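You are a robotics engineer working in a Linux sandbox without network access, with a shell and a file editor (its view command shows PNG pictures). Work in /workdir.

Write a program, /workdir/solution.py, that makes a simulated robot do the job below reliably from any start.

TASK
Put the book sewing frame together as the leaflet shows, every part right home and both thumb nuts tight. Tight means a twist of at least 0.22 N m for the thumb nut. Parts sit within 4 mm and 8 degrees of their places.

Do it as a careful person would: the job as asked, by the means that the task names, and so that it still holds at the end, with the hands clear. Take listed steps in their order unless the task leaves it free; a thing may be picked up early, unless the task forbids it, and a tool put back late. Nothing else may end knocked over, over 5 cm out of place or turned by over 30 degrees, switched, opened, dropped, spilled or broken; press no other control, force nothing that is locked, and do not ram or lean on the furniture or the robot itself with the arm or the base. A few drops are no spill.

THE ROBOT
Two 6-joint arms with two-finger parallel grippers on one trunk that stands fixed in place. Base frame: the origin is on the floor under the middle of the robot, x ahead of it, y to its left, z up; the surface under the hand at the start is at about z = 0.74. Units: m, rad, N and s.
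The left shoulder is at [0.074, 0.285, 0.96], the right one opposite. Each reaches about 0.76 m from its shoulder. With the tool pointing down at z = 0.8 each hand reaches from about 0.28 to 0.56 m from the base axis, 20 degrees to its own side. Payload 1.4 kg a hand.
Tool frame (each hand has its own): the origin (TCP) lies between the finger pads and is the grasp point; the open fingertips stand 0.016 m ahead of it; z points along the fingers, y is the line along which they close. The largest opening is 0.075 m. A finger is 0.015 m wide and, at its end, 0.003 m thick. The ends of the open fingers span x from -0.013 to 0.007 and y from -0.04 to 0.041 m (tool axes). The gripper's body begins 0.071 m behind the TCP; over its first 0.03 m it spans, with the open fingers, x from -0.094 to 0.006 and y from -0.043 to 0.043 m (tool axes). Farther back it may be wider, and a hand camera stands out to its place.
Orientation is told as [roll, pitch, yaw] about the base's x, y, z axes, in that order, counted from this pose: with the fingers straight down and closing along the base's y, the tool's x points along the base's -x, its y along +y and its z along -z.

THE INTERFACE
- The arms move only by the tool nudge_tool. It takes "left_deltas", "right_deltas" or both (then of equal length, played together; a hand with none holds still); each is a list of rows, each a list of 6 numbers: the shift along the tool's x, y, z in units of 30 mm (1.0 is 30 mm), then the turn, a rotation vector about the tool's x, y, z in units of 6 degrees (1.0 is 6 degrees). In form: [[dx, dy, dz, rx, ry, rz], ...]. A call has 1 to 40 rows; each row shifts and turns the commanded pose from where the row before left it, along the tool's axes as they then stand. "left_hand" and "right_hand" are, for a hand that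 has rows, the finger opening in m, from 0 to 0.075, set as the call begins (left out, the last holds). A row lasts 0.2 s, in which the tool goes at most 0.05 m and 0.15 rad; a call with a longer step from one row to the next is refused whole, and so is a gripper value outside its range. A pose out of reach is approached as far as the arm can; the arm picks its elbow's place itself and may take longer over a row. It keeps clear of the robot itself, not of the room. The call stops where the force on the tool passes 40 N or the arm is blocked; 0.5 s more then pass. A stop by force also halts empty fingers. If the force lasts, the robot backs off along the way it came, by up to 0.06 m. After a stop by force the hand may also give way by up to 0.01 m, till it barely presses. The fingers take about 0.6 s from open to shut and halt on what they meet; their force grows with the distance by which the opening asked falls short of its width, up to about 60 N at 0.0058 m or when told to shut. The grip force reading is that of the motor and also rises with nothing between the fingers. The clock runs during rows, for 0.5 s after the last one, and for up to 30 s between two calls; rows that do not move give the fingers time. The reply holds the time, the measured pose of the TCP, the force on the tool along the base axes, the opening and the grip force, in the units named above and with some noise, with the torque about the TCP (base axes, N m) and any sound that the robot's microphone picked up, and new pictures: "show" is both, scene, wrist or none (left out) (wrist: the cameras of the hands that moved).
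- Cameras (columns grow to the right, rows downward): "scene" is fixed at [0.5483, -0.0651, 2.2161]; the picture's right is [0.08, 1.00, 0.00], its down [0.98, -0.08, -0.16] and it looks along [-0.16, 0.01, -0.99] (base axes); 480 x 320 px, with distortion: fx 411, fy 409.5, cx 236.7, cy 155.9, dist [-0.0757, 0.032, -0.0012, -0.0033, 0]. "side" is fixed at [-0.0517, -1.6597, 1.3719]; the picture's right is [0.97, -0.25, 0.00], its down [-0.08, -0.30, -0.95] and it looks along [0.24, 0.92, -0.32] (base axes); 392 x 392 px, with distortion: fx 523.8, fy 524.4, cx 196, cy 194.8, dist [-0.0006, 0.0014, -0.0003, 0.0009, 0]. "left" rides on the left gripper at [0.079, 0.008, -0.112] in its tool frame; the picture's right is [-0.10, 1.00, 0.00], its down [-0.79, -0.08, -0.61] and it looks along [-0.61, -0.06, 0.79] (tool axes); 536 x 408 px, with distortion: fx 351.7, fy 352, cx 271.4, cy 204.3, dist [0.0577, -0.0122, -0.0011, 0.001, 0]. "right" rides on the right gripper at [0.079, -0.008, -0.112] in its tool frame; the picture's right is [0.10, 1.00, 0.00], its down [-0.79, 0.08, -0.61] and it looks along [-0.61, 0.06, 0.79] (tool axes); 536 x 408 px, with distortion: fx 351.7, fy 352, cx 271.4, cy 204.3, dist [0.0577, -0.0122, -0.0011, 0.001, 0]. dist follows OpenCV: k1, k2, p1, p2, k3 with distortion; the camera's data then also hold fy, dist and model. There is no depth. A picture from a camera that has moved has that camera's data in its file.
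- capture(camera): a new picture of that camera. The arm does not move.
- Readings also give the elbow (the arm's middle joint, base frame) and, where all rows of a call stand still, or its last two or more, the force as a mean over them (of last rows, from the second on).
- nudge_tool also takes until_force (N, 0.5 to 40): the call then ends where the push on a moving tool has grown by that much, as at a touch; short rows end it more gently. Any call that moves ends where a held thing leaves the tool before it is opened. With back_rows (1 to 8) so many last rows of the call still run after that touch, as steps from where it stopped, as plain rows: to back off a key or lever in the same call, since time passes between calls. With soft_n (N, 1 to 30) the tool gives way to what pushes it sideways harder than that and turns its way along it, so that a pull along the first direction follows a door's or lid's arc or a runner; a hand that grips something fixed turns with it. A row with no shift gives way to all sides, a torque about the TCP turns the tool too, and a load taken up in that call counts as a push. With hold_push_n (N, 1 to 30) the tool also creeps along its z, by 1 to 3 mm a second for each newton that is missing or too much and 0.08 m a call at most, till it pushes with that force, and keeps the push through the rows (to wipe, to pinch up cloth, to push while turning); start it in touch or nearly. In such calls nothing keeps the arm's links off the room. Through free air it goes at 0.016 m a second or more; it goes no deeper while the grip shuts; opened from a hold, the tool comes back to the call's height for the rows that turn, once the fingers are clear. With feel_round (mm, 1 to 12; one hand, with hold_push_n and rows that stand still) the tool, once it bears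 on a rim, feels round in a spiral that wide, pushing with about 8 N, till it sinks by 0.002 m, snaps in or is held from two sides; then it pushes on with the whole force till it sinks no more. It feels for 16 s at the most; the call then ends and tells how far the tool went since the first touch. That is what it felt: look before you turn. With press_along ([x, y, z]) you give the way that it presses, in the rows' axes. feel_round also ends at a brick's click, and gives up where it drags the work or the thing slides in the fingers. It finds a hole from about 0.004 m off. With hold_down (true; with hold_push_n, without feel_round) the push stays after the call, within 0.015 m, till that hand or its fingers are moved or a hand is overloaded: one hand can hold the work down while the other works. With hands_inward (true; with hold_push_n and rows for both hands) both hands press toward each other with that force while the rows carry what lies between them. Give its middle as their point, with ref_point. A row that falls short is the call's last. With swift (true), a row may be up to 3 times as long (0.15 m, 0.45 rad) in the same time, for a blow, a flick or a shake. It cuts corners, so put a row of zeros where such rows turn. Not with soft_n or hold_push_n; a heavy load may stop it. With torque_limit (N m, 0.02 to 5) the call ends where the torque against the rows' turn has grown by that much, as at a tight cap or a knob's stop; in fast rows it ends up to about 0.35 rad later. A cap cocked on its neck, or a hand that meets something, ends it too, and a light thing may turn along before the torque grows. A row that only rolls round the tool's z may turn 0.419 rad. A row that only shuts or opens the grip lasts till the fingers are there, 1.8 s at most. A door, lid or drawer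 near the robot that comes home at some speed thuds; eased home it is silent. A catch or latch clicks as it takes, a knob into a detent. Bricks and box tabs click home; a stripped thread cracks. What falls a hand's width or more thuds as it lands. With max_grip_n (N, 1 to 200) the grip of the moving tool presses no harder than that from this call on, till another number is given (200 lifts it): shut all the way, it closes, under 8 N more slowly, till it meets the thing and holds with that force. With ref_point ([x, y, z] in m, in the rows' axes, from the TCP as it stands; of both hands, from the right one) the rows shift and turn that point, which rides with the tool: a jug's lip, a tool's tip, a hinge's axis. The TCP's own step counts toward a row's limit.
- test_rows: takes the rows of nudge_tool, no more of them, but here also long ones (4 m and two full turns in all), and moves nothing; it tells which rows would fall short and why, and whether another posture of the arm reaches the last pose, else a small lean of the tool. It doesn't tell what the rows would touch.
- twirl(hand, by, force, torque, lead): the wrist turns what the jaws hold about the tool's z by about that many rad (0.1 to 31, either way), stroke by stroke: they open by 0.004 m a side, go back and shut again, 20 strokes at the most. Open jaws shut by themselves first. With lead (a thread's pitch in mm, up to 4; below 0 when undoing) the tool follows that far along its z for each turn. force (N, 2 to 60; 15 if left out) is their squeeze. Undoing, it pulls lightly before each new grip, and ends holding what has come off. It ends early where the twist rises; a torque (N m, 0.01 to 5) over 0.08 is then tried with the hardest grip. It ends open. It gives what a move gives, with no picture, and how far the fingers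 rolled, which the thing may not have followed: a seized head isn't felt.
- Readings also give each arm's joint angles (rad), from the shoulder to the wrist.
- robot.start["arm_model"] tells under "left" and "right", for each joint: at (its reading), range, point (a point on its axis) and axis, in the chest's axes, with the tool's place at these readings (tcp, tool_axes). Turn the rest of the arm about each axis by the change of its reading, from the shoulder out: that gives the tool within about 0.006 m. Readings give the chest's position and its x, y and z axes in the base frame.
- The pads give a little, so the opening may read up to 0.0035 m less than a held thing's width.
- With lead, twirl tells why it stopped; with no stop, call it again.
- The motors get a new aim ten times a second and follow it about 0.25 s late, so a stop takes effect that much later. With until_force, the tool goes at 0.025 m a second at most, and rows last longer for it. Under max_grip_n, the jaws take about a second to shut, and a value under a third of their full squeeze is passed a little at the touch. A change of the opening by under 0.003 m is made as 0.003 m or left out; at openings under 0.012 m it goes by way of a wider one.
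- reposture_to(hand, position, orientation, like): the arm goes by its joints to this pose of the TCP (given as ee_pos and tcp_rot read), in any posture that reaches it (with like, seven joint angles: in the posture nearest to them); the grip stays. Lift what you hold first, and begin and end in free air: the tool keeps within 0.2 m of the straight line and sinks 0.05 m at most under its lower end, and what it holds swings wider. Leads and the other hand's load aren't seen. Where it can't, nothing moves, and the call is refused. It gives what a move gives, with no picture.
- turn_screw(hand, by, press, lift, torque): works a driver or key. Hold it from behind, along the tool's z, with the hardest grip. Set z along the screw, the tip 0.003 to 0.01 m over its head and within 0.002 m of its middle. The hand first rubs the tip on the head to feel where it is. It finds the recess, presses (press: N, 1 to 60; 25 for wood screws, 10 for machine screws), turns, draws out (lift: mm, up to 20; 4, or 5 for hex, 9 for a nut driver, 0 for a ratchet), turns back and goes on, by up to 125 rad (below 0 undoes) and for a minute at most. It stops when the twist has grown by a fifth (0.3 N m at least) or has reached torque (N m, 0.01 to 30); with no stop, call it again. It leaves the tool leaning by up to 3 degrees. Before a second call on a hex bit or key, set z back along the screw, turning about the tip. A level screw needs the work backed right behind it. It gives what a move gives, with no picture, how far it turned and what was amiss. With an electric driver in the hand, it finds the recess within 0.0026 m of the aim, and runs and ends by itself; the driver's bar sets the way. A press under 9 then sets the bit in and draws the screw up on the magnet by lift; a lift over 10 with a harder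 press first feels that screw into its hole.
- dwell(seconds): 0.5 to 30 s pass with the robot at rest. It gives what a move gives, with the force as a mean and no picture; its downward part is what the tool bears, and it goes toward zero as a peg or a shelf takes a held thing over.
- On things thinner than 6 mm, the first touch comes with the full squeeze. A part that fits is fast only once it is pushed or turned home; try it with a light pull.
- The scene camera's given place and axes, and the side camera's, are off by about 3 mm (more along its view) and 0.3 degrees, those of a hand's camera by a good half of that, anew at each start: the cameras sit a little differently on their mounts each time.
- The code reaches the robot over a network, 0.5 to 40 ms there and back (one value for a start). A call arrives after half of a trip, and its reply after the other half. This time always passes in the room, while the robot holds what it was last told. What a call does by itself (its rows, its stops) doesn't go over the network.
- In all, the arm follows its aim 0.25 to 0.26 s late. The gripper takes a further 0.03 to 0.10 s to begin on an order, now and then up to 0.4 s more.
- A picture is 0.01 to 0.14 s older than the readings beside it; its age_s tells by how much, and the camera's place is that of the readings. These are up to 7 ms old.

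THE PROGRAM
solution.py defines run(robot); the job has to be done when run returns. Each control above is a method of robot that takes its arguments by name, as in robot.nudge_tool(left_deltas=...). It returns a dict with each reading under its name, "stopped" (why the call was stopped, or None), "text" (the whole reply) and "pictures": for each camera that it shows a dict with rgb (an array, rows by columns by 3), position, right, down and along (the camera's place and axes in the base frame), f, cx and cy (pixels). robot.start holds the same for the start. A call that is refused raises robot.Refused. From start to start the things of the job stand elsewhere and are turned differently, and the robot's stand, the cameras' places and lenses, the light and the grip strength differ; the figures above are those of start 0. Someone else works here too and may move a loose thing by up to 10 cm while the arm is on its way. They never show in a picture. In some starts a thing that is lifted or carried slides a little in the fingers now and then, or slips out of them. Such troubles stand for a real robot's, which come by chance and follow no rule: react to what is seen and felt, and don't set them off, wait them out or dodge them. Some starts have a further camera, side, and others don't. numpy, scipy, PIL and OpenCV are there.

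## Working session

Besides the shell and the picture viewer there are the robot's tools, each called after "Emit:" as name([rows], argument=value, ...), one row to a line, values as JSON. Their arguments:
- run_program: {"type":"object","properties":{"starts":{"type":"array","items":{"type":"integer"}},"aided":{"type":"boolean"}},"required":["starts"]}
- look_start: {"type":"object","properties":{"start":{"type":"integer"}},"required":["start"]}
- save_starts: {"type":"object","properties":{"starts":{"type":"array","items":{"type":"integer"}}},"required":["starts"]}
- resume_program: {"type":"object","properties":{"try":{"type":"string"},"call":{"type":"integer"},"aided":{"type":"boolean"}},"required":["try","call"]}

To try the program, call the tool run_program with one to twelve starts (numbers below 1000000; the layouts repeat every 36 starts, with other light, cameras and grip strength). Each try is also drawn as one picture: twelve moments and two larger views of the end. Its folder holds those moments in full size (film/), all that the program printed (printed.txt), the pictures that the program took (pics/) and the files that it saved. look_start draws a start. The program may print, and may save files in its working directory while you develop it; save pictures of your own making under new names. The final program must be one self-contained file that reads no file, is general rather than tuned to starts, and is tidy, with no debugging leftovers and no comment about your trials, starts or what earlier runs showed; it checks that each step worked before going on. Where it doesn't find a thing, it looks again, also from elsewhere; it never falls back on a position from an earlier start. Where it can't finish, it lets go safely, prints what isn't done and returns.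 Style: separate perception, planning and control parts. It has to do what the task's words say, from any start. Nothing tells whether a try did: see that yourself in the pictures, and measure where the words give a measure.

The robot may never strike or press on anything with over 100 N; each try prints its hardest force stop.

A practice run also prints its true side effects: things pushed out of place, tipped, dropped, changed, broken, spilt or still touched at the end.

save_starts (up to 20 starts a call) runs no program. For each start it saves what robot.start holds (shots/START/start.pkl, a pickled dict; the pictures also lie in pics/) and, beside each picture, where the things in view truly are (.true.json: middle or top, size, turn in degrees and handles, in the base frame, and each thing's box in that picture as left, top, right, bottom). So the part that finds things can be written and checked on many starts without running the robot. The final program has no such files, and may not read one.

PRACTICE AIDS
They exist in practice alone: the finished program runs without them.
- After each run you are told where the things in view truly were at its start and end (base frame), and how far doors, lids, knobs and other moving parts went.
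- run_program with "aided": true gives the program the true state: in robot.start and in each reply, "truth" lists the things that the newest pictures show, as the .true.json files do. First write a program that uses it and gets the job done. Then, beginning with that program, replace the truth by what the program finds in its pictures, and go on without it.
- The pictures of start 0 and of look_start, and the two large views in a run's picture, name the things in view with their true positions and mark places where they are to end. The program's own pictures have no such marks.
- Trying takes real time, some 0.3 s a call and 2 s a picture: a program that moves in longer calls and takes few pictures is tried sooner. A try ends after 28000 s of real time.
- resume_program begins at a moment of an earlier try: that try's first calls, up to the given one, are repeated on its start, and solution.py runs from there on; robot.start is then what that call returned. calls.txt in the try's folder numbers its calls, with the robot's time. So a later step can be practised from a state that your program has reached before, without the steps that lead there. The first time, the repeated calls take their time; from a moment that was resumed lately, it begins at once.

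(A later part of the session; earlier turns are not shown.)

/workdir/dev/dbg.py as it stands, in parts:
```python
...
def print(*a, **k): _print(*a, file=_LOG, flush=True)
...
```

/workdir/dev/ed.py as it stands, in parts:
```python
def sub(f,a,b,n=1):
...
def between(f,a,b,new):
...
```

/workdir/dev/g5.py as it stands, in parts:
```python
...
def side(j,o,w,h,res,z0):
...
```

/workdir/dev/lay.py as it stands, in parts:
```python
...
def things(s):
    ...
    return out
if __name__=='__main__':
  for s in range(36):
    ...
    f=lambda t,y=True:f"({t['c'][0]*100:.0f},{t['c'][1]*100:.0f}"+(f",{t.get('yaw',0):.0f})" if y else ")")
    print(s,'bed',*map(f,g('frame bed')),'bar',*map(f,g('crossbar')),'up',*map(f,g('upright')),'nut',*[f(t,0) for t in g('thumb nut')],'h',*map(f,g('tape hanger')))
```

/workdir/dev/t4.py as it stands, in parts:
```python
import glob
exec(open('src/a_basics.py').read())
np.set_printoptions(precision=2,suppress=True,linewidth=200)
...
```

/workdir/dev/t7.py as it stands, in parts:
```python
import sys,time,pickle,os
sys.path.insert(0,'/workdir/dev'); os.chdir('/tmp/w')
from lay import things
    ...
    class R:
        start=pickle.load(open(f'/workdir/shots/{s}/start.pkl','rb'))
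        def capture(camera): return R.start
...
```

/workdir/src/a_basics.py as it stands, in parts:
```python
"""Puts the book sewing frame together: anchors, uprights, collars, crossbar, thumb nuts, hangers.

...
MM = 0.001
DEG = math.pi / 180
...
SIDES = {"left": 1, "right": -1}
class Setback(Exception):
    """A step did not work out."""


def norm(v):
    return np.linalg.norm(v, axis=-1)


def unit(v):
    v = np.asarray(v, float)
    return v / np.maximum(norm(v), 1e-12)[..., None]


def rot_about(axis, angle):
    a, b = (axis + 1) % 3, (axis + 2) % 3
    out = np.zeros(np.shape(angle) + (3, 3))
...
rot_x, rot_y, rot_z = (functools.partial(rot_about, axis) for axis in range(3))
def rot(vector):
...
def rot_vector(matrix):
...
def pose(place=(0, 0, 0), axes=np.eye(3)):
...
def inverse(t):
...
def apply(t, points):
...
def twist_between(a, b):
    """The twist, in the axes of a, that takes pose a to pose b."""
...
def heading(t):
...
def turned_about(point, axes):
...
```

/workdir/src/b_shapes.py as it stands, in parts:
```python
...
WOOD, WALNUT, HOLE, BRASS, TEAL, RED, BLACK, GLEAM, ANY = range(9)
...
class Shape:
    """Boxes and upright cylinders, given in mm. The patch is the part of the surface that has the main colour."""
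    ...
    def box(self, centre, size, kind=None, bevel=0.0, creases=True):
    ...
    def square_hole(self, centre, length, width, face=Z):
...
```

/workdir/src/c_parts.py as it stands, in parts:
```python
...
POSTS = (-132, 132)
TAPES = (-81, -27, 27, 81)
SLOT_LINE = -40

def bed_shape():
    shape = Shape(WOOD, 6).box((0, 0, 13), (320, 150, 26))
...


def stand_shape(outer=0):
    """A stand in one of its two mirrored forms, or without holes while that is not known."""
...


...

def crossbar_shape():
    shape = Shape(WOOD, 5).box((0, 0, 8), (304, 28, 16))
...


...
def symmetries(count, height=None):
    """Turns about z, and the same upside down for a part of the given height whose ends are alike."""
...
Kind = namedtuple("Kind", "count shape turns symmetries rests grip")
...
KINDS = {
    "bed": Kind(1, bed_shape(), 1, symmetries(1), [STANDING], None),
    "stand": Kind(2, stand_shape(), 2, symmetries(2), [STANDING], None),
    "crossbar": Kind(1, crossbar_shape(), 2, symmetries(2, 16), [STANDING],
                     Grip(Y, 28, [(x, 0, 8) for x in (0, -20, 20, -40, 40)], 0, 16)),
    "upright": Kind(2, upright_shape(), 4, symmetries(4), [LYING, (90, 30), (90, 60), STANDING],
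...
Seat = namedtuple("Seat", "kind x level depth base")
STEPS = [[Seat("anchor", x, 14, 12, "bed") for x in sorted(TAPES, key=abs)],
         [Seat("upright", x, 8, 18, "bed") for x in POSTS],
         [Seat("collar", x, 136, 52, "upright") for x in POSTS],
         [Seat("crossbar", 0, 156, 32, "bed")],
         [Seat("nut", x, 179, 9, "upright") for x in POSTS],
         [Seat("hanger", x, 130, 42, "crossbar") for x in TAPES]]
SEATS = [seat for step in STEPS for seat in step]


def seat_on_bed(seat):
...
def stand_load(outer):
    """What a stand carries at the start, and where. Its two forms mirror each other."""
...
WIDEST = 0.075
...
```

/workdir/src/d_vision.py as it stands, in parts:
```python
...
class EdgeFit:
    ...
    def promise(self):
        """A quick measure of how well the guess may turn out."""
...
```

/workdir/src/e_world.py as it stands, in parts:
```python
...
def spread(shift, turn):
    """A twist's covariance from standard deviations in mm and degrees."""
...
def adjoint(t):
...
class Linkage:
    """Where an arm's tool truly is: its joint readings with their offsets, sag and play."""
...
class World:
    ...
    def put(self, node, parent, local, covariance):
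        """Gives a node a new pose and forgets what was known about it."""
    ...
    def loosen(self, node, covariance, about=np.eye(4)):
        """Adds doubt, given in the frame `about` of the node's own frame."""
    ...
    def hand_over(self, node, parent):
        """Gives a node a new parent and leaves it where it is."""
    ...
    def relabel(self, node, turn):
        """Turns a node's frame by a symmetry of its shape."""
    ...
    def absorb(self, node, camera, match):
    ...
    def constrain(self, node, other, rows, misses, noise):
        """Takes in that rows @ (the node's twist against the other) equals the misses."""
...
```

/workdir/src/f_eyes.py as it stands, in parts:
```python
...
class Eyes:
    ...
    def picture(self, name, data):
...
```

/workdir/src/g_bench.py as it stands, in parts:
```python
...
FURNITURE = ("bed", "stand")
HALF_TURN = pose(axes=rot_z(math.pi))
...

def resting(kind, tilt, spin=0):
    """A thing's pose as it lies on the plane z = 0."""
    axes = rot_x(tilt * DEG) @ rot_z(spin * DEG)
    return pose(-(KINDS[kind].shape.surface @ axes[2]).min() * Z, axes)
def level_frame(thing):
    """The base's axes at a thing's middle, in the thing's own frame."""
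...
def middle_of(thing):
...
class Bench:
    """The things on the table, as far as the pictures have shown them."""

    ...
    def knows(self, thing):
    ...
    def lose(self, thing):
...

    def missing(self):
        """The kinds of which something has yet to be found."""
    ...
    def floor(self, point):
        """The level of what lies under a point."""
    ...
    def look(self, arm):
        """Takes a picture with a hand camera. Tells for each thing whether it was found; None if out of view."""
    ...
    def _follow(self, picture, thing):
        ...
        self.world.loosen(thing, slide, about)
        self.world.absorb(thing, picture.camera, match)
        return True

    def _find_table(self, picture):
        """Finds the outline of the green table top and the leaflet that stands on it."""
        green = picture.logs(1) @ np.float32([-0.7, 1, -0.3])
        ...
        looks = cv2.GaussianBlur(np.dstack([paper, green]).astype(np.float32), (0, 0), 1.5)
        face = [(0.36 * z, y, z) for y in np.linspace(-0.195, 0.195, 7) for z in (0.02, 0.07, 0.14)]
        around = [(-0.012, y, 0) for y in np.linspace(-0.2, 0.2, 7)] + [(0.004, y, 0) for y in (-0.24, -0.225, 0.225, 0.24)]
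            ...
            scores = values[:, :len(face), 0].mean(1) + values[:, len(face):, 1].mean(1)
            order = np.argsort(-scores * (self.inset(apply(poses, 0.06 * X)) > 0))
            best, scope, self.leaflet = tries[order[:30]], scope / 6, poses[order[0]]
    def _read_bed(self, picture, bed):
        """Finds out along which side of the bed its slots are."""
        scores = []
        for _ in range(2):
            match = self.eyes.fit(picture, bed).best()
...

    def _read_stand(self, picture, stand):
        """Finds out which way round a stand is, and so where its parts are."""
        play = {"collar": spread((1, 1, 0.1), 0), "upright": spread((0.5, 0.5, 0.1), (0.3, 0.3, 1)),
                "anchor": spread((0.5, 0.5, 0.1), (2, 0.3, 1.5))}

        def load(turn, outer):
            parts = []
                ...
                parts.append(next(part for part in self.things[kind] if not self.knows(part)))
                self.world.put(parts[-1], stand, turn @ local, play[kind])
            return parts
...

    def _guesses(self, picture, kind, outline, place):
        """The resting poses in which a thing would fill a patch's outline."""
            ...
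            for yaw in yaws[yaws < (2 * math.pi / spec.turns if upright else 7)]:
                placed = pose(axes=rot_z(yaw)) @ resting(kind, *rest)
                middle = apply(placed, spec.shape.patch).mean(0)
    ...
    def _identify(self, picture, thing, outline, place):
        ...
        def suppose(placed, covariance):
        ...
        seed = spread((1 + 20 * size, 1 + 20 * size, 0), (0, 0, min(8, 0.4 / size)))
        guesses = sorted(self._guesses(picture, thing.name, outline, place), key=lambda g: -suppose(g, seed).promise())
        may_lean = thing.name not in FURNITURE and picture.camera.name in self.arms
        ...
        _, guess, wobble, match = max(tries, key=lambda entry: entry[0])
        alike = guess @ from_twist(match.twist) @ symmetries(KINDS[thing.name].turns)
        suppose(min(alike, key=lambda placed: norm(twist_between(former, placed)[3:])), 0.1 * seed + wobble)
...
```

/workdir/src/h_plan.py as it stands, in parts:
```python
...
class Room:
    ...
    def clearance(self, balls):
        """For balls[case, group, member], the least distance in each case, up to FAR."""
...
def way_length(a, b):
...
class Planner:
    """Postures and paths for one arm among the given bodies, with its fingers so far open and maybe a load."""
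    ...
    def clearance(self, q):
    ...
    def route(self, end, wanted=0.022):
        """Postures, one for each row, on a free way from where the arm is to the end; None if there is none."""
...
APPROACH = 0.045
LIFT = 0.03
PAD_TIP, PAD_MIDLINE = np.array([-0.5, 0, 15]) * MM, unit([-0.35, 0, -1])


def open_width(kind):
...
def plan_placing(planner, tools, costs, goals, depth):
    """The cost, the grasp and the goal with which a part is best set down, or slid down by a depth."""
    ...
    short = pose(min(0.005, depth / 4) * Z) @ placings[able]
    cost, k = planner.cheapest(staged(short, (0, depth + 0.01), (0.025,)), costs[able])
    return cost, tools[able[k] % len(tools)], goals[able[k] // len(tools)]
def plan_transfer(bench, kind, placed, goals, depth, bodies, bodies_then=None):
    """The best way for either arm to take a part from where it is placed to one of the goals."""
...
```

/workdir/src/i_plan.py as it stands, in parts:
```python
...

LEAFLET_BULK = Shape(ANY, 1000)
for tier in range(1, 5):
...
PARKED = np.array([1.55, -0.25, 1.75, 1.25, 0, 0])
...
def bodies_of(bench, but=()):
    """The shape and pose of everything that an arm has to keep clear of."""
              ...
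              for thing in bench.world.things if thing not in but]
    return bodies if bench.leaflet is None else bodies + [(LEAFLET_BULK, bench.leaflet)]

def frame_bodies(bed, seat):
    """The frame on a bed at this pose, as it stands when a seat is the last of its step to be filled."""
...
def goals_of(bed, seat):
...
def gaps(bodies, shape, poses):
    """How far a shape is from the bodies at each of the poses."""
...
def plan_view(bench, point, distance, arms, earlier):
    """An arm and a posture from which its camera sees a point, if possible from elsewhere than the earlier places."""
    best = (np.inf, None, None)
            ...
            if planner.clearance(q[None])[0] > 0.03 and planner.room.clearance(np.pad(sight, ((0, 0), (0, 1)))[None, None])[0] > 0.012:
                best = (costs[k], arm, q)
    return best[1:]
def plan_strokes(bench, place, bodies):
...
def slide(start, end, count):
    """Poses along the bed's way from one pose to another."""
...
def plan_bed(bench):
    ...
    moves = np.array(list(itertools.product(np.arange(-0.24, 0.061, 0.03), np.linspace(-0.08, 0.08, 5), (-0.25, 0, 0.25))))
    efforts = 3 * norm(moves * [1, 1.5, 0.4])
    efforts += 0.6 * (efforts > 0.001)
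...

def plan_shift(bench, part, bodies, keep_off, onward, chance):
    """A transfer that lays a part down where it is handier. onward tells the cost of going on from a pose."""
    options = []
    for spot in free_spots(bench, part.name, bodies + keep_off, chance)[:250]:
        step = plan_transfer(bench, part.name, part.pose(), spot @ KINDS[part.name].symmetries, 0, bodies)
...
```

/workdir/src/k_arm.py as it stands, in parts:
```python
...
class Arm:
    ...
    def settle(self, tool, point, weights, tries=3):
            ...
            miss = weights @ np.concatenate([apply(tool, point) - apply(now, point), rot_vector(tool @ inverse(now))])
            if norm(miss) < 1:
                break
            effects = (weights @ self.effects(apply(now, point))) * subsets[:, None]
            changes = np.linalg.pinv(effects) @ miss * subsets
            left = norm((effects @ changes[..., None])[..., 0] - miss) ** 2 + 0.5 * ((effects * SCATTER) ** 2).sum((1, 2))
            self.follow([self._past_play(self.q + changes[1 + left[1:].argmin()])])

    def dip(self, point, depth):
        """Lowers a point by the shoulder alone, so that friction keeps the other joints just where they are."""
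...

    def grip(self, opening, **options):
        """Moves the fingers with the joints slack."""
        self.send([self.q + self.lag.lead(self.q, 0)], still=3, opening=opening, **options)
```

View /workdir/v/a.png

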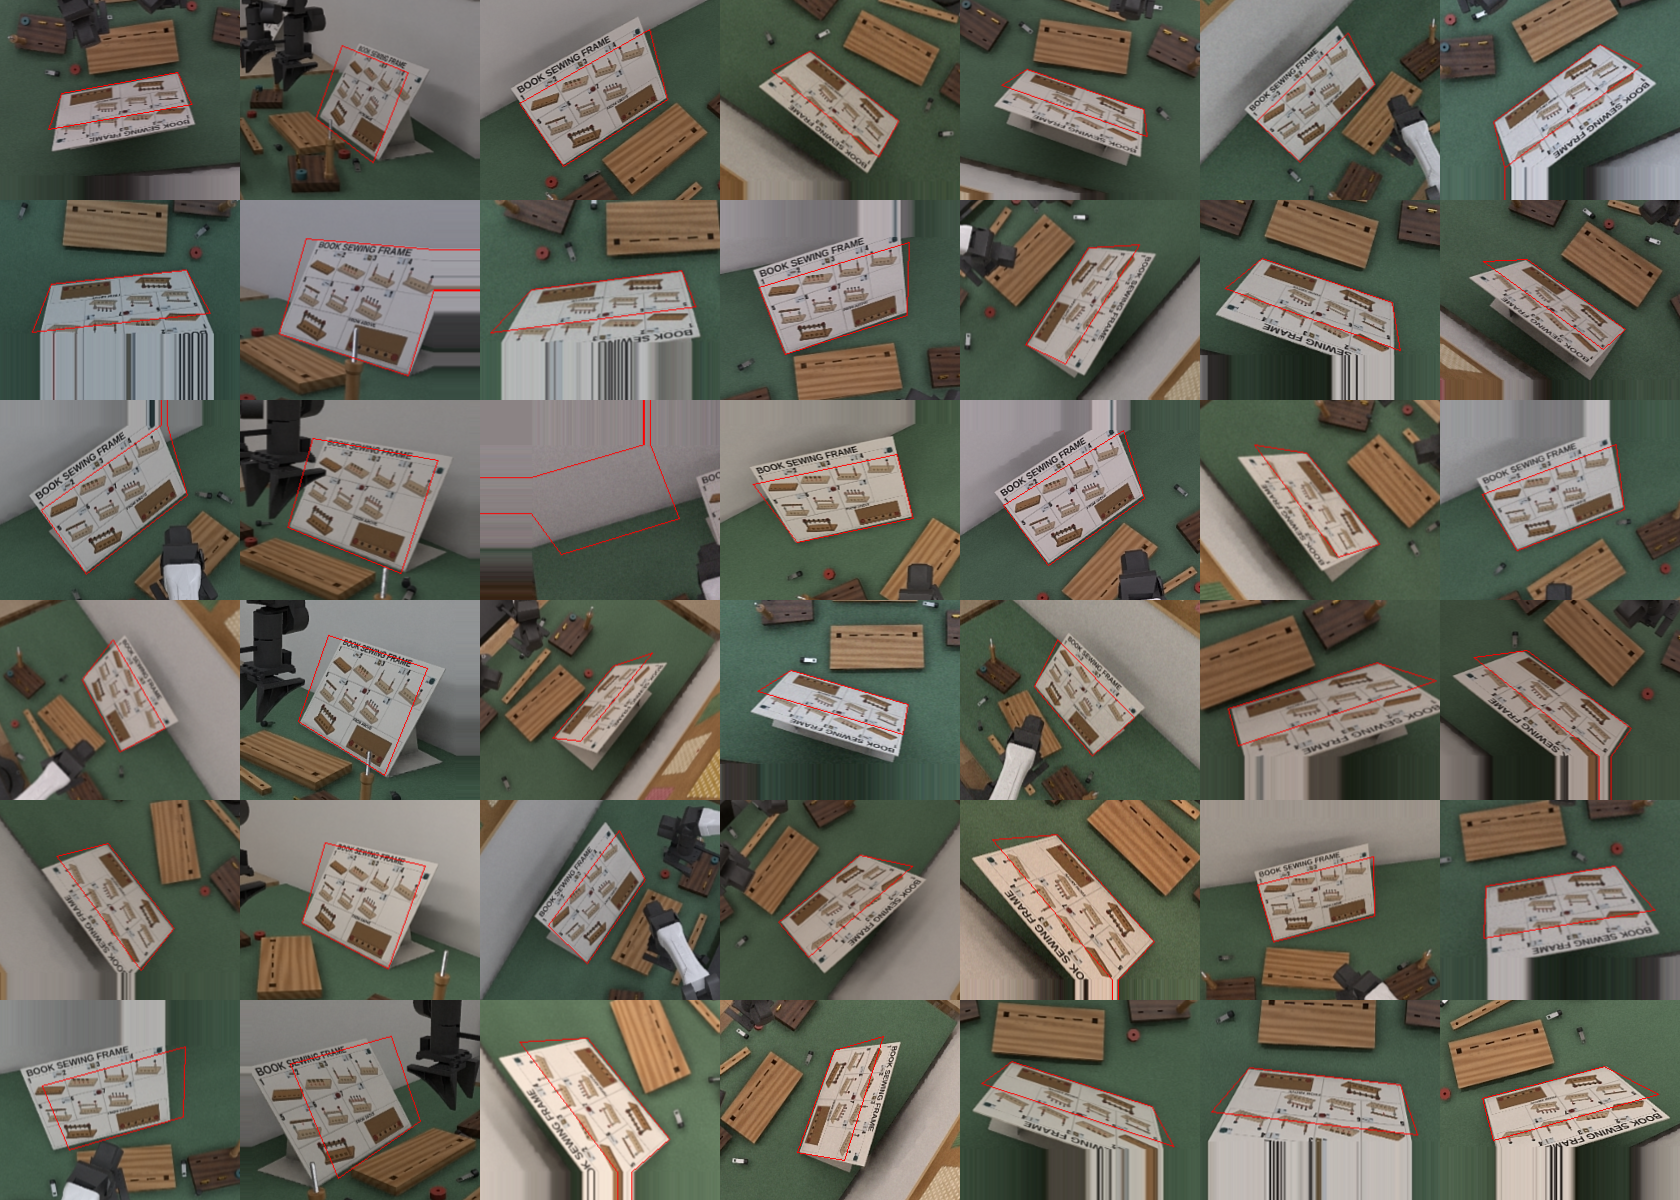

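```bash
cd /workdir/dev && python - <<'E'
from ed import *
sub('src/g_bench.py','(0.36 * z, y, z)','(0.7 * z, y, z)')
sub('src/g_bench.py','for z in (0.02, 0.07, 0.14)]','for z in (0.012, 0.07, 0.14, 0.22)]')
sub('src/g_bench.py','apply(poses, 0.06 * X)','apply(poses, 0.1 * X)')
between('src/i_plan.py','LEAFLET_BULK','PARKED','''LEAFLET_BULK = functools.reduce(lambda shape, k: shape.box((80 + 16 * k, 0, 23 * k), (250 - 32 * k, 450, 46 * k)),
                                range(1, 7), Shape(ANY, 1000))
STAND_BULK = Shape(ANY, 1000).box((0, 0, 105), (190, 135, 210))
UNSEEN_TABLE = Shape(ANY, 1000).box((700, 0, 840), (800, 1600, 210))
''')
sub('src/i_plan.py','return bodies if bench.leaflet is None else bodies + [(LEAFLET_BULK, bench.leaflet)]','return bodies + [(UNSEEN_TABLE, np.eye(4)) if bench.leaflet is None else (LEAFLET_BULK, bench.leaflet)]')
sub('src/i_plan.py','''    efforts = 3 * norm(moves''','''    moves = moves[abs(moves[:, 2]) < 4.5 * norm(moves[:, :2]) + 0.001]
    efforts = 3 * norm(moves''')
between('src/c_parts.py','def bed_shape','def stand_shape','''def bed_shape(holes=True):
    shape = Shape(WOOD, 6).box((0, 0, 13), (320, 150, 26))
    for x in POSTS + TAPES if holes else ():
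        shape.square_hole((x, SLOT_LINE, 26), *((17, 17) if x in POSTS else (29.4, 5.2)))
    return shape


''')
sub('src/c_parts.py','Kind(1, bed_shape(), 1, symmetries(1)','Kind(1, bed_shape(holes=False), 2, symmetries(2)')
between('src/g_bench.py','        scores = []\n        for _ in range(2):','    def _read_stand','''        plain, bed.shape, scores = bed.shape, bed_shape(), []
        for _ in range(2):
            match = self.eyes.fit(picture, bed).best()
            scores.append(match.score if match else 0)
            self.world.relabel(bed, HALF_TURN)
        if scores[1] > scores[0]:
            self.world.relabel(bed, HALF_TURN)
        if abs(scores[0] - scores[1]) > 20:
            self.unread.remove(bed)
        else:
            bed.shape = plain

''')
between('src/g_bench.py','    def _guesses','                placed = pose(axes=rot_z(yaw))','''    def _guesses(self, picture, kind, outline, place, former):
        """The resting poses in which a thing would fill a patch's outline, turned as little as may be from the former."""
        spec, back, guesses = KINDS[kind], inverse(picture.camera.pose()), []
        for rest in spec.rests:
            span = math.pi / (spec.turns if rest[0] % 180 == 0 else 1)
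            for yaw in heading(former) + np.arange(-span, span, min(0.39, 0.016 / spec.shape.radius)):
''')
sub('src/g_bench.py','self._guesses(picture, thing.name, outline, place), key=lambda g: -suppose(g, seed).promise())','self._guesses(picture, thing.name, outline, place, former),\n                         key=lambda guess: -suppose(guess, seed).promise())')
between('src/g_bench.py','        alike = guess @','        self.world.absorb(thing, picture.camera, match)\n        return True\n\n\n','''        suppose(guess, spread((20, 20, 0), (0, 0, 10)) + wobble)
''')
E
cat > /workdir/src/m_hands.py <<'E'
class Hunt:
    """Where a hole may truly be, as a shift along x and y and a turn against where it is believed to be."""

    CATCH = 0.9 * MM

    def __init__(self, span, sight):
        draws = np.random.default_rng(0).standard_t(4, (500, 4)).clip(-5, 5)
        self.scale = np.array([1, 1, span])
        self.marks = np.column_stack([draws[:, :2] * 0.6 * MM + draws[:, 2:3] * sight[:2] * MM, draws[:, 3] * 0.004])
        self.odds = np.ones(len(draws))

    def _catches(self, tried):
        return np.exp(-(norm((tried[..., None, :] - self.marks) * self.scale) / self.CATCH) ** 3)

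    def best(self):
        chances = self._catches(self.marks) * self.odds
        return np.average(self.marks, 0, chances[chances.sum(1).argmax()])

    def rule_out(self, tried):
        self.odds *= 1 - 0.9 * self._catches(tried)


class Hands:
    """What the arms can do. One of them works while the other is parked."""

    HOVER = 0.004
    GRASP_WEIGHTS = np.diag(1 / np.array([1.5 * MM] * 3 + [2.5 * DEG] * 3))

    def __init__(self, bench):
        self.bench, self.world, self.arms = bench, bench.world, list(bench.arms.values())

    # --- Moving and looking ---

    def planner(self, arm, opening=None):
        load = arm.held and (arm.held.shape, arm.held.local)
        bodies = bodies_of(self.bench, (arm.held,))
        return Planner(arm, self.bench.level, bodies, opening or arm.opening, None if opening else load)

    def travel(self, arm, q):
        path = self.planner(arm).route(q) if np.isfinite(q).all() else None
        if path is None:
            raise Setback(f"there is no free way for the {arm.side} arm")
        arm.follow(path, still=2)

    def park(self, arm):
        parked = PARKED * [SIDES[arm.side], 1, 1, 1, 1, 1]
        if way_length(arm.q, parked) > 0.05:
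            self.travel(arm, parked)

    def go(self, arm, tool):
        for other in self.arms:
            if other is not arm:
                self.park(other)
        self.travel(arm, self.planner(arm).joints(tool))
        arm.synchronise()

    def view(self, point, distance, earlier, arms=None):
        """Looks at a point from a place that is not among the earlier ones, and adds that place to them."""
        arm, tool = plan_view(self.bench, point, distance, arms or [arm for arm in self.arms if not arm.held], earlier)
        if arm is None:
            return {}
        self.go(arm, tool)
        if arm.opening < WIDEST - 0.005:
            arm.grip(WIDEST)
        earlier.append(self.bench.eyes.cameras[arm.side].pose()[:3, 3])
        return self.bench.look(arm)

    # --- Taking and letting go ---

    def reach_for(self, arm, part, grasp, approach=APPROACH):
        """Brings the open fingers round a part."""
        def tool(back):
            return part.pose() @ grasp @ pose(-back * Z)

        planned = tool(0)
        self.go(arm, tool(approach))
        if arm.opening < open_width(part.name) - 0.003:
            arm.grip(open_width(part.name))
        if not self.bench.look(arm).get(part):
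            raise Missing(part)
        if norm(twist_between(planned, tool(0)) * [1, 1, 1, 0.05, 0.05, 0.05]) > 0.012:
            raise Setback(f"the {part.name} lies otherwise than it seemed")
        arm.line(tool(0.02), opening=open_width(part.name))
        if self.bench.look(arm).get(part) is False:
            raise Missing(part)
        arm.line(tool(0.001), 0.006)
        arm.settle(tool(0), np.zeros(3), self.GRASP_WEIGHTS, 2)

    @staticmethod
    def grips(arm, part):
        return abs(arm.opening + 1.2 * MM - KINDS[part.name].grip.width * MM) < 2.5 * MM

    def squeeze(self, arm, part, force=200):
        arm.grip(0, max_grip_n=force)
        if not self.grips(arm, part):
            arm.grip(0)
        if not self.grips(arm, part):
            self.back_off(arm, part)
            raise Setback(f"the fingers missed the {part.name}")

    def back_off(self, arm, part):
        arm.grip(None, still=0)
        arm.grip(max(open_width(part.name), min(arm.opening + 0.008, WIDEST)))
        for shift in (-0.025 * arm.tool()[:3, 2], 0.02 * Z, -0.012 * arm.tool()[:3, 2]):
            if np.isfinite(self.planner(arm).joints(pose(shift) @ arm.tool())).all():
                return arm.line(pose(shift) @ arm.tool())

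    def pick(self, arm, part, grasp):
        self.reach_for(arm, part, grasp)
        self.squeeze(arm, part)
        self.bench.take_up(part, arm)
        arm.line(pose(LIFT * Z) @ arm.tool(), 0.006, still=2, learn=False)
        self.check_hold(arm)

    def check_hold(self, arm):
        if not self.grips(arm, arm.held):
            raise Setback(f"the {arm.held.name} slipped")
        return self.bench.look(arm)

    def put_down(self, arm, goal):
        part = arm.held
        self.go(arm, pose(0.02 * Z) @ goal @ inverse(part.local))
        self.check_hold(arm)
        arm.line(pose(0.003 * Z) @ goal @ inverse(part.local), 0.006)
        arm.line(pose(-0.002 * Z) @ goal @ inverse(part.local), 0.003, learn=False)
        arm.held = None
        self.world.put(part, None, pose((part.pose() - goal)[:3, 3] * [1, 1, 0]) @ goal, 0)
        self.world.loosen(part, spread((2, 2, 0), (0, 0, min(5, 0.2 / part.shape.radius))), level_frame(part))
        self.back_off(arm, part)
        if not self.bench.look(arm).get(part):
            raise Missing(part)

    # --- Fitting ---

    def insert(self, arm, base, seat_pose, depth):
        """Slides the held part down into or onto its seat, given in the frame of the base, and leaves it there."""
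        part, bench = arm.held, self.bench
        planner = self.planner(arm, open_width(part.name))
        goals = base.pose() @ seat_pose @ KINDS[part.name].symmetries
        cost, _, goal = plan_placing(planner, inverse(part.local)[None], np.zeros(1), goals, depth)
        if np.isinf(cost):
            raise Awkward(f"the {part.name} cannot be fitted as it is held")
        fitting = Fitting(arm, base, inverse(base.pose()) @ goal)
        self.go(arm, fitting.tool(depth + OVERHEAD))
        if self.check_hold(arm).get(bench.bed) is False:
            raise Missing(bench.bed)
        arm.line(fitting.tool(depth + self.HOVER + 0.003), 0.006, still=2)
        self.check_hold(arm)
        self.find_way_in(fitting, depth)
        self.slide_home(fitting, planner)
        arm.held = None
        self.world.put(part, base, fitting.local, SEATED_PLAY[part.name] + spread((0, 0, 2), 0))
        self.back_off(arm, part)
        if bench.look(arm).get(part) and fitting.height() > 0.003:
            raise Setback(f"the {part.name} is not right home")
        self.world.constrain(part, base, np.eye(6)[2], twist_between(part.local, fitting.local)[2], 0.1 * MM)

    def find_way_in(self, fitting, depth):
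        """Lines the part up just above its way in and dips it, till it goes in instead of landing on the rim."""
        arm, part = fitting.arm, fitting.part
        eye = self.bench.eyes.cameras[arm.side].pose()[:3, 3]
        hunt = Hunt(fitting.span, unit(fitting.foot() - eye))
        for attempt in range(15):
            mark = hunt.best()
            for _ in range(5):
                if arm.settle(*fitting.hover(depth, self.HOVER, mark), tries=1):
                    break
            tried = fitting.landing(depth)
            arm.dip(fitting.foot(), fitting.height() - depth + 0.008)
            if fitting.height() < depth - 0.003:
                self.world.loosen(part, IN_HAND_PLAY, inverse(part.local))
                self.check_hold(arm)
                if fitting.height() < depth - 0.0025:
                    return
            hunt.rule_out(tried)
            arm.dip(fitting.foot(), min(fitting.height() - depth, 0) - self.HOVER - 0.002)
            self.world.loosen(part, IN_HAND_PLAY, inverse(part.local))
            if attempt % 2:
                self.check_hold(arm)
        arm.line(fitting.tool(depth + OVERHEAD))
        raise Setback(f"the {part.name} does not go in")

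    def slide_home(self, fitting, planner):
        """Lowers a part that has entered as far as the fingers have room, and presses it there."""
        arm, part = fitting.arm, fitting.part
        heights = np.arange(9) * MM
        gaps_left = planner.clearance(np.nan_to_num(arm.linkage.joints(np.array([fitting.tool(h) for h in heights]))))
        end = heights[np.argmax(gaps_left >= min(0.001, gaps_left.max()))]
        self.world.loosen(part, spread((0.5, 0.5, 0), 0))
        self.world.constrain(part, fitting.base, np.eye(6)[:2], twist_between(part.pose(), fitting.seat())[:2], 0.6 * MM)
        push = 0
        for _ in range(12):
            before = fitting.height()
            step = max(end, before - 0.016)
            push = max(push, 2 * (step == 0))
            arm.line(fitting.tool(step), 0.005, learn=False, extra=arm.offset_for(fitting.foot(), -push * Z))
            if step == end and fitting.height() < end + 0.002:
                self.world.loosen(part, IN_HAND_PLAY, inverse(part.local))
                self.check_hold(arm)
                if fitting.height() < end + 0.002:
                    return
            if fitting.height() > before - 0.002:
                push = min(push + 3, 12)
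        raise Setback(f"the {part.name} sticks on its way home")

    def drag(self, arm, anchor, grasp, target):
        """Slides the bed to a pose by an anchor that sits in it."""
        bed, step = self.bench.bed, 0.012
        self.reach_for(arm, anchor, grasp)
        self.squeeze(arm, anchor)
        start, placed = arm.tool(), bed.pose()
        way = (target @ inverse(placed) @ start - start)[:3, 3]
        turn = heading(target @ inverse(placed))

        def along(distance):
            return pose(unit(way) * distance) @ turned_about(start[:3, 3], rot_z(turn * distance / norm(way))) @ start

        def done():
            return (arm.tool() - start)[:3, 3] @ unit(way)

        pull, trim = 3.0, np.zeros(6)
        try:
            for _ in range(round(norm(way) / step) + 12):
                before = done()
                if before > norm(way) - 0.005 or not self.grips(arm, anchor):
                    break
                trim = np.clip(trim + 0.4 * (arm.joints(along(before)) - arm.q), -0.06, 0.06)
                extra = trim + arm.offset_for(arm.tool()[:3, 3], pull * unit(way) - 2 * Z)
                arm.follow([arm.joints(along(before + share * step)) for share in (0.5, 1)], 0, extra, learn=False)
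                pull = np.clip(pull + 1.5 * (1 - (done() - before) / step), 0, 18)
        finally:
            moved = pose((arm.tool() - start)[:3, 3] * [1, 1, 0]) @ turned_about(start[:3, 3], rot_z(heading(arm.tool() @ inverse(start))))
            self.world.put(bed, None, moved @ placed, spread((5, 5, 0), (0, 0, 4)))
            self.back_off(arm, anchor)
        if not self.bench.look(arm).get(bed):
            raise Missing(bed)

    # --- Screwing ---

    def screw(self, nut, upright, arm, grasp, headings):
        """Runs a nut down its stud, stroke by stroke with a light grip, and then tightens it."""
        def tools(angles):
            return pose(apply(upright.pose(), NUT_TIGHT * Z), rot_z(angles)) @ grasp

        self.go(arm, tools(headings[0]) @ pose(-0.02 * Z))
        arm.grip(open_width("nut"))
        self.bench.look(arm)
        arm.line(tools(headings[0]), 0.006)
        for stroke in range(round(3 * NUT_TURNS / abs(headings[0] - headings[-1]))):
            arm.settle(tools(headings[0]), np.zeros(3), 1.5 * self.GRASP_WEIGHTS)
            self.squeeze(arm, nut, 8)
            self.sweep(arm, tools(headings))
            arm.grip(open_width("nut"))
            arm.follow([arm.joints(tool) for tool in tools(headings[::-1])], still=2)
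            self.world.loosen(nut, spread((0, 0, 1), (0, 0, 15)))
            self.bench.look(arm)

    def sweep(self, arm, tools):
        arm.follow([arm.joints(tool) for tool in tools], learn=False)


E
cat > /workdir/src/l_fitting.py <<'E'
class Fitting:
    """A held part on its way to its seat, which is given in the frame of a base."""

    def __init__(self, arm, base, local):
        self.arm, self.part, self.base, self.local = arm, arm.held, base, local
        surface = self.part.shape.surface
        self.span = 0 if KINDS[self.part.name].turns > 4 else min(surface[surface[:, 2] < 0.01, 0].max(), POSTS[1] * MM)
        self.sole = Z * (0 if self.seat()[2, 2] > 0 else surface[:, 2].max())

    def seat(self):
        return self.base.pose() @ self.local

    def foot(self):
        return apply(self.part.pose(), self.sole)

    def height(self):
        """How far the part's higher end stands above its place."""
        ends = self.sole + np.outer((-1, 1), X) * self.span
        return (apply(self.part.pose(), ends) - apply(self.seat(), ends))[:, 2].max()

    def tool(self, height):
        return pose(height * Z) @ self.seat() @ inverse(self.part.local)

    def _slant(self):
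        """The foot's twist for each metre that a dip raises it."""
        effect = self.arm.effects(self.foot())[:, 1]
        return effect / effect[2]

    def landing(self, height):
        """The shift and the turn against the seat with which a dip from here passes a height."""
        off = np.concatenate([self.foot() - apply(self.seat(), self.sole), rot_vector(self.part.pose() @ inverse(self.seat()))])
        return (off - self._slant() * (off[2] - height))[[0, 1, 5]]

    def hover(self, height, above, mark):
        """The tool pose, point and weights for settling where a dip will pass a height with this shift and turn."""
        slant, sole = self._slant(), apply(self.seat(), self.sole)
        off = np.array([mark[0], mark[1], height, 0, 0, mark[2]]) + above * slant
        tool = pose(off[:3]) @ turned_about(sole, rot(off[3:])) @ self.seat() @ inverse(self.part.local)
        shear = np.eye(6)
        shear[:, 2] -= slant * [1, 1, 0, 1, 1, 1]
        tolerance = [0.5 * MM, 0.5 * MM, 2.2 * MM, 0.03, 1.5 * MM / max(self.span, 0.05), 0.5 * MM / max(self.span, 0.01)]
        weights = adjoint(pose(axes=self.seat()[:3, :3].T)) @ shear / np.array(tolerance)[:, None]
        return tool, apply(self.part.local, self.sole), weights


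E
cat > /workdir/src/p_job.py <<'E'
# ======================================================================================================
# The job
# ======================================================================================================

EASY_TRANSFER = {"anchor": 3, "upright": 3, "collar": 2.5, "crossbar": 2.5, "nut": 2, "hanger": 2.6}


class Job:
    def __init__(self, robot):
        world = World()
        arms = {side: Arm(robot, world, side) for side in SIDES}
        self.bench = Bench(world, arms, Eyes(robot, world, arms))
        self.hands = Hands(self.bench)
        self.chance = np.random.default_rng(0)
        self.parts, self.filled, self.tight = {}, [], []

    def build(self):
        self.persist(self.survey)
        bed = self.bench.bed
        target = plan_bed(self.bench)
        for step in STEPS:
            seats = sorted(step, key=lambda seat: (target @ seat_on_bed(seat))[1, 3])
            self.parts.update(zip(seats, sorted(self.bench.things[step[0].kind], key=lambda part: middle_of(part)[1])))
        self.persist(self.lay_out, target)
        for seat in SEATS:
            self.persist(self.fit, seat)
            if seat is SEATS[0]:
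                self.persist(self.draw_bed_near, target)
            if seat.kind == "nut":
                self.persist(self.tighten, seat)

    def persist(self, action, *arguments, tries=10):
        """Repeats an action, putting right what went wrong in between, till it works."""
        trouble = None
        for _ in range(tries):
            try:
                if trouble:
                    self.recover(trouble)
                return action(*arguments)
            except Setback as setback:
                trouble = setback
        raise trouble

    def recover(self, trouble):
        for arm in self.hands.arms:
            part = arm.held
            if part:
                arm.grip(0)
            if part and not self.hands.grips(arm, part):
                arm.held = None
                self.bench.lose(part)
                self.hands.back_off(arm, part)
            elif part and isinstance(trouble, Awkward):
                self.lay_down(arm)
        if isinstance(trouble, Missing):
            self.check_on(trouble.thing)
        self.find_missing()

    # --- Finding ---

    def survey(self):
        """Finds the bed and the stands, and lets each arm learn from them how far off its readings are."""
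        bench = self.bench
        self.overlook()
        if not all(map(bench.knows, bench.things["bed"] + bench.things["stand"])):
            raise Setback("the bed or a stand is not to be seen")
        for arm in self.hands.arms:
            stand = min(bench.things["stand"], key=lambda stand: norm(middle_of(stand) - arm.kinematics.base))
            for thing, distances in ((bench.bed, [0.37, 0.28]), (stand, [0.33])):
                earlier = []
                for _ in range(6):
                    if distances and self.hands.view(middle_of(thing) + 0.015 * Z, distances[0], earlier, [arm]).get(thing):
                        distances = distances[thing not in bench.unread:]
                if distances:
                    raise Setback(f"the {thing.name} cannot be made out")
        self.find_missing()

    def overlook(self):
        for arm in self.hands.arms:
            self.hands.park(arm)
        return self.bench.overlook()

    def check_on(self, thing):
        """Looks again, from elsewhere, for a thing that did not show, and gives it up for lost if it still does not."""
        seen = self.hands.view(middle_of(thing) + 0.01 * Z, 0.2 + 0.7 * thing.shape.radius, [])
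        if not seen.get(thing):
            carried = thing.parent in self.bench.things["stand"] + [self.bench.bed] and not seen.get(thing.parent)
            self.bench.lose(thing.parent if carried else thing)

    def find_missing(self):
        earlier = []
        for place in self.places_to_search() if self.bench.missing() else ():
            if not self.bench.missing():
                break
            self.hands.view(np.array([*place[:2], self.bench.floor(place) + 0.01]), 0.27, earlier)
        if self.bench.missing():
            raise Setback(f"a {self.bench.missing()[0]} cannot be found")

    def places_to_search(self):
        """Where lost things were last, then where the scene camera shows something, then all over the table."""
        bench = self.bench
        for thing in itertools.chain(*bench.things.values()):
            for _ in range(3):
                if not bench.knows(thing) and thing.local[2, 3] > 0 and thing.name not in FURNITURE:
                    yield middle_of(thing)
        if not bench.missing():
            return
        for place in self.overlook():
            if all(norm(middle_of(thing) - place) > 0.04 for thing in bench.world.things):
                yield place
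        for y, x in itertools.product((0.1, 0.3, 0.52, -0.1, -0.3, -0.52), (0.3, 0.47, 0.64)):
            yield np.array([x, y, bench.level])

    # --- Laying out ---

    def lay_out(self, target):
        """Moves loose parts out of the bed's way, and to where they can be taken once the frame stands."""
        bench = self.bench
        taken = [(bench.bed.shape, placed) for placed in slide(bench.bed.pose(), target, 7)]
        bar_seat, small = STEPS[3][0], [self.parts[seat] for seat in STEPS[4] + STEPS[5]]
        bar_move = self.plan_move(bar_seat, target, taken, small)
        room_for_bar = [(KINDS["crossbar"].shape, bar_move.goal)] if bar_move else []
        for seat in sorted(STEPS[4] + STEPS[5], key=lambda seat: middle_of(self.parts[seat])[1]):
            self.persist(self.move_aside, seat, target, taken + room_for_bar, tries=6)
        if bar_move:
            self.persist(self.move_aside, bar_seat, target, taken, bar_move.goal, tries=6)

    def plan_move(self, seat, bed, taken, movable=(), first_choice=None):
        """A transfer that brings a seat's part to a better place, or None if it lies well enough."""
        bench, part = self.bench, self.parts[seat]
        used = [self.parts[other] for other in SEATS[:SEATS.index(seat) + 1] if other in self.filled or other.kind != seat.kind]
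        future = bodies_of(bench, [part, bench.bed, *used, *movable]) + frame_bodies(bed, seat)

        def onward(placed):
            return plan_transfer(bench, part.name, placed, goals_of(bed, seat), seat.depth * MM, future).cost

        def trouble(placed):
            return onward(placed) + 0.4 * sum(gaps([(part.shape, placed)], t.shape, t.pose()[None])[0] < 0.015 for t in movable)

        in_the_way = taken and gaps(taken, part.shape, part.pose()[None])[0] < 0.008
        staying = np.inf if in_the_way else min(onward(part.pose()), 100)
        if staying < EASY_TRANSFER[part.name]:
            return None
        move = plan_shift(bench, part, bodies_of(bench, [part, *movable]), taken, trouble, self.chance, first_choice)
        return move if move.arm and min(onward(move.goal), 99) < staying - 0.4 else None

    def move_aside(self, seat, bed, taken, first_choice=None):
        for _ in range(2):
            move = self.plan_move(seat, bed, taken, first_choice=first_choice)
            if move is None:
                return
            self.hands.pick(move.arm, self.parts[seat], move.grasp)
            self.hands.put_down(move.arm, move.goal)

    def lay_down(self, arm):
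        """Lays what a hand holds on a free spot of the table."""
        part = arm.held
        spots = free_spots(self.bench, part.name, bodies_of(self.bench, (part,)), self.chance)[:200]
        goals = (spots[:, None] @ KINDS[part.name].symmetries).reshape(-1, 4, 4)
        planner = self.hands.planner(arm, open_width(part.name))
        cost, _, goal = plan_placing(planner, inverse(part.local)[None], np.zeros(1), goals, 0.02)
        if np.isinf(cost):
            raise Setback(f"there is no place to lay the {part.name} down")
        self.hands.put_down(arm, goal)

    def draw_bed_near(self, target):
        bench, anchor = self.bench, self.parts[SEATS[0]]
        for _ in range(3):
            if norm((bench.bed.pose() - target)[:3, 3]) < 0.02:
                return
            others = bodies_of(bench, (bench.bed, anchor))
            before, after = (others + [(bench.bed.shape, placed)] for placed in (bench.bed.pose(), target))
            move = plan_transfer(bench, "anchor", anchor.pose(), (target @ anchor.local)[None], 0, before, after)
            if move.arm is None:
                raise Setback("the bed cannot be drawn near")
            self.hands.drag(move.arm, anchor, move.grasp, target)

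    # --- Putting together ---

    def base_of(self, seat):
        """The thing that takes a seat's part, and the seat's pose in its frame."""
        if seat.base == "bed":
            return self.bench.bed, seat_on_bed(seat)
        under = next(other for other in SEATS if other.kind == seat.base and other.x in (seat.x, 0))
        base = self.parts[under]
        ways = seat_on_bed(under) @ KINDS[seat.base].symmetries
        return base, inverse(min(ways, key=lambda way: norm(twist_between(way, base.local)))) @ seat_on_bed(seat)

    def fit(self, seat):
        bench, part = self.bench, self.parts[seat]

        def plan():
            goals = goals_of(bench.bed.pose(), seat)
            return plan_transfer(bench, seat.kind, part.pose(), goals, seat.depth * MM, bodies_of(bench, (part,)))

        arm = next((arm for arm in self.hands.arms if arm.held is part), None)
        if arm is None:
            if plan().cost > EASY_TRANSFER[seat.kind] + 1:
                self.move_aside(seat, bench.bed.pose(), [])
            _, arm, grasp, _ = plan()
            if arm is None:
                raise Setback(f"the {seat.kind} cannot be taken where it lies")
            self.hands.pick(arm, part, grasp)
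        self.hands.insert(arm, *self.base_of(seat), seat.depth * MM)
        self.filled.append(seat)

    def tighten(self, seat):
        nut, (upright, _) = self.parts[seat], self.base_of(seat)
        cost, *stroke = plan_strokes(self.bench, apply(upright.pose(), NUT_TIGHT * Z), bodies_of(self.bench, (nut,)))
        if np.isinf(cost):
            raise Setback("a thumb nut cannot be turned where it is")
        self.hands.screw(nut, upright, *stroke)
        self.tight.append(seat)


E
cd /workdir/dev && python - <<'E'
from ed import *
sub('src/a_basics.py','''    """A step did not work out."""
''','''    """A step did not work out."""


class Awkward(Setback):
    """A part has to be laid down and taken anew."""


class Missing(Setback):
    """A thing does not show where it should be."""

    def __init__(self, thing):
        super().__init__(f"the {thing.name} is not where it was")
        self.thing = thing
''')
sub('src/c_parts.py','sorted(TAPES, key=abs)','(27, 81, -27, -81)')
sub('src/c_parts.py','[Seat("collar", x, 136, 52, "upright") for x in POSTS]','[Seat("collar", x, 136, 52, "upright") for x in POSTS[::-1]]')
sub('src/c_parts.py','[Seat("hanger", x, 130, 42, "crossbar") for x in TAPES]]','[Seat("hanger", x, 130, 42, "crossbar") for x in TAPES[::-1]]]')
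sub('src/c_parts.py','''for seat in step]
''','''for seat in step]
NUT_TIGHT, NUT_TURNS = 0.164, 6 * 2 * math.pi
''')
sub('src/g_bench.py','''

def resting(''','''
# How far a part may be off in its seat, in its own axes, and may shift in the fingers at a touch, in the tool's.
SEATED_PLAY = {"anchor": spread((0.5, 0.5, 0.1), (2, 0.3, 1.5)), "upright": spread((0.4, 0.4, 0.1), (0.2, 0.2, 1)),
               "collar": spread((0.3, 0.3, 0.1), 0), "crossbar": spread((0.5, 0.5, 0.1), (0.2, 0.1, 0.2)),
               "nut": spread((0.3, 0.3, 0.1), (1, 1, 15)), "hanger": spread((0.5, 0.5, 0.1), (0.5, 0.5, 2))}
IN_HAND_PLAY = spread((0.3, 0.05, 0.3), (0.1, 1, 0.1))


def resting(''')
between('src/g_bench.py','        play = {"collar"','        def load(','')
sub('src/g_bench.py','turn @ local, play[kind])','turn @ local, SEATED_PLAY[kind] + spread((0.5, 0.5, 0), 0))')
sub('src/g_bench.py','''    def missing(self):''','''    def take_up(self, part, arm):
        """Notes that a part is in a hand, whose fingers have centred it between them."""
        self.world.hand_over(part, arm.hand)
        arm.held, tool, grip = part, inverse(part.local), KINDS[part.name].grip
        self.world.loosen(part, spread((0.6, 3, 0.6), (3, 1.5, 3)), tool)
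        points = np.outer((grip.low, grip.high), Z) * MM
        if grip.line is not None:
            points = np.vstack([points, points[0] + 0.02 * np.cross(Z, grip.line)])
        rows = np.hstack([np.tile(tool[:3, 1], (len(points), 1)), np.cross(points, tool[:3, 1])])
        self.world.constrain(part, arm.hand, rows, -apply(part.local, points)[:, 1], 0.25 * MM)

    def missing(self):''')
sub('src/h_plan.py','LIFT = 0.03\n','LIFT = 0.03\nOVERHEAD = 0.022\n')
sub('src/h_plan.py','(0, depth + 0.01), (0.025,)','(0, depth + OVERHEAD), (0.025,)')
sub('src/i_plan.py','"""An arm and a posture from which','"""An arm and a tool pose from which')
sub('src/i_plan.py','best = (costs[k], arm, q)','best = (costs[k], arm, tools[k])')
sub('src/i_plan.py','def plan_shift(bench, part, bodies, keep_off, onward, chance):','def plan_shift(bench, part, bodies, keep_off, onward, chance, first_choice=None):')
sub('src/i_plan.py','''    for spot in free_spots(bench, part.name, bodies + keep_off, chance)[:250]:''','''    spots = list(free_spots(bench, part.name, bodies + keep_off, chance)[:250])
    for spot in spots if first_choice is None else [first_choice] + spots:''')
sub('src/k_arm.py','''    def grip(self, opening, **options):
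        """Moves the fingers with the joints slack."""
        self.send([self.q + self.lag.lead(self.q, 0)], still=3, opening=opening, **options)''','''    def grip(self, opening, still=3, **options):
        """Lets the joints go slack, and moves the fingers if an opening is given."""
        self.send([self.q + self.lag.lead(self.q, 0)], still, opening, **options)''')
sub('src/k_arm.py','''            if norm(miss) < 1:
                break
            effects''','''            if norm(miss) < 1:
                return True
            effects''')
sub('src/k_arm.py','''changes[1 + left[1:].argmin()])])
''','''changes[1 + left[1:].argmin()])])
        return False
''')
E
cat > /workdir/dev/mock.py <<'E'
"""Plan-only test: the world model itself stands in for the room."""
import sys,time,pickle,os,glob,traceback
sys.path.insert(0,'/workdir/dev')
from lay import things
for f in sorted(glob.glob('/workdir/src/[a-p]_*.py')): exec(compile(open(f).read(),f,'exec'))
np.set_printoptions(precision=2,suppress=True,linewidth=200)
V='-v' in sys.argv
ST={}
def send(self,aims,still=0,opening=None,**k):
    self.linkage.q=np.array(aims[-1]); self.aim=self.q; ST['t']+=.2*(len(aims)+still)+.5
    if opening is not None: self.opening=opening if opening else ST['w']
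    return True
Arm.send=send; Arm.synchronise=lambda s:None; Lag.lead=lambda s,q,c:np.zeros(6); Arm.offset_for=lambda s,*a:0; Linkage.PLAY=np.zeros(6)
Eyes.check_mount=lambda s,p:None
Bench.look=lambda s,a:dict.fromkeys(s.world.things,True)
sq=Hands.squeeze
def squeeze(s,arm,part,force=200): ST['w']=KINDS[part.name].grip.width*MM-.001; sq(s,arm,part,force)
Hands.squeeze=squeeze
pk=Hands.pick
def pick(s,arm,part,g):
    T=part.pose()@g; ST['log'].append(f"{part.name[:2]}{arm.side[0].upper()}{-T[2,0]:.1f}"); pk(s,arm,part,g)
Hands.pick=pick
pd=Hands.put_down
def put_down(s,arm,goal): ST['log'][-1]+='>'; pd(s,arm,goal)
Hands.put_down=put_down
def screw(s,nut,up,arm,grasp,h):
    ST['log'].append(f"[{arm.side[0]} {grasp[0,2]:.1f} {(h[0]-h[-1])/DEG:.0f}]"); T=pose(apply(up.pose(),NUT_TIGHT*Z),rot_z(h[0]))@grasp; s.go(arm,T@pose(-.02*Z)); arm.line(T); s.back_off(arm,nut)
Hands.screw=screw
rc=Job.recover
def recover(s,t): ST['log'].append(f'!!{t}'); rc(s,t)
Job.recover=recover
ex=Planner._explore
def explore(s,*a): ST['log'].append('~'); return ex(s,*a)
Planner._explore=explore
pb=plan_bed
def plan_bed(b):
    r=pb(b); ST['log'].append(f"bed {(r-b.bed.pose())[:2,3]} {heading(r@inverse(b.bed.pose())):.2f} slot {(r@seat_on_bed(STEPS[3][0]))[:2,3]}"); return r
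def survey(self):
    b=self.bench; W=b.world; T=things(ST['s']); g=lambda n:[t for t in T if t['name']==n]
    f=f"/workdir/dev/tables/{ST['s']}.pkl"
    for a in self.hands.arms: self.hands.park(a)
    if os.path.exists(f): b.outline,b.leaflet=pickle.load(open(f,'rb'))
    else: b._find_table(b.eyes.picture('scene',self.bench.eyes.robot.start['pictures']['scene']))
    P=lambda t:pose([*t['c'][:2],.74],rot_z(t['yaw']*DEG)); b.unread=[]
    def add(k,parent,T): n=next(n for n in b.things[k] if not b.knows(n)); return W.put(n,parent,T,spread(.1,.1))
    add('bed',None,P(g('frame bed')[0])); add('crossbar',None,P(g('crossbar')[0]))
    for u in g('upright'):
        o=-1 if u['c'][1]>0 else 1; st=add('stand',None,P(u)@pose([-.0615*o,-.0375,0]))
        for k,l in stand_load(o): add(k,st,l)
    for t in g('thumb nut'): add('nut',None,P(t))
    for t in g('tape hanger'):
        r=resting('hanger',79 if t.get('tilt',79)>30 else 0); add('hanger',None,P(t)@pose(-apply(r,KINDS['hanger'].shape.middle)*[1,1,0])@r)
Job.survey=survey
if __name__=='__main__':
  for s in [int(a) for a in sys.argv[1:] if a.isdigit()]:
    class R: start=pickle.load(open(f'/workdir/shots/{s}/start.pkl','rb'))
    ST.update(s=s,t=0,log=[]); t=time.time(); J=Job(R)
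    try: J.build(); r='OK'
    except Setback as e: r='FAIL'
    print(s,r,f"{time.time()-t:.0f}s sim {ST['t']:.0f}",*ST['log'][:45],flush=True)
E
cd /workdir; export OMP_NUM_THREADS=1 OPENBLAS_NUM_THREADS=1; timeout 500 python dev/mock.py 0 6; python - <<'E'
import sys; sys.path.insert(0,'/workdir/dev')
from lay import things
print([t for t in things(7) if t['name']=='tape hanger'][:2])
E
```

```text
0 OK 9s sim 446 bed [0. 0.] 0.00 slot [ 0.4 -0.1] anR0.1 anR0.4 anL0.4 anL0.4 upL0.4 upR0.1 ~ ~ coR0.2 ~ coL0.4 crR0.4 nuL0.4 [l 0.2 179] nuR0.2 ~ [r 0.0 222] haR-0.3 haR-0.4 haL-0.3 haL-0.4
6 FAIL 42s sim 101 bed [-0.21  0.  ] 0.00 slot [0.36 0.07] nuR0.1> haR0.2> haL0.5> crL0.2> !!the anchor cannot be taken where it lies !!the anchor cannot be taken where it lies !!the anchor cannot be taken where it lies !!the anchor cannot be taken where it lies !!the anchor cannot be taken where it lies !!the anchor cannot be taken where it lies !!the anchor cannot be taken where it lies !!the anchor cannot be taken where it lies !!the anchor cannot be taken where it lies
[{'name': 'tape hanger', 'centre': [0.291, 0.05, 0.747], 'size': [0.02, 0.02, 0.056], 'yaw': 152.0, 'tilt': 80, 'foot_top_z': [0.731, 0.763], 'box': [249, 143, 267, 154], 'c': [0.291, 0.05, 0.747]}, {'name': 'tape hanger', 'centre': [0.282, 0.161, 0.747], 'size': [0.02, 0.02, 0.056], 'yaw': -67.0, 'tilt': 79, 'foot_top_z': [0.732, 0.762], 'box': [287, 135, 299, 153], 'c': [0.282, 0.161, 0.747]}]
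```

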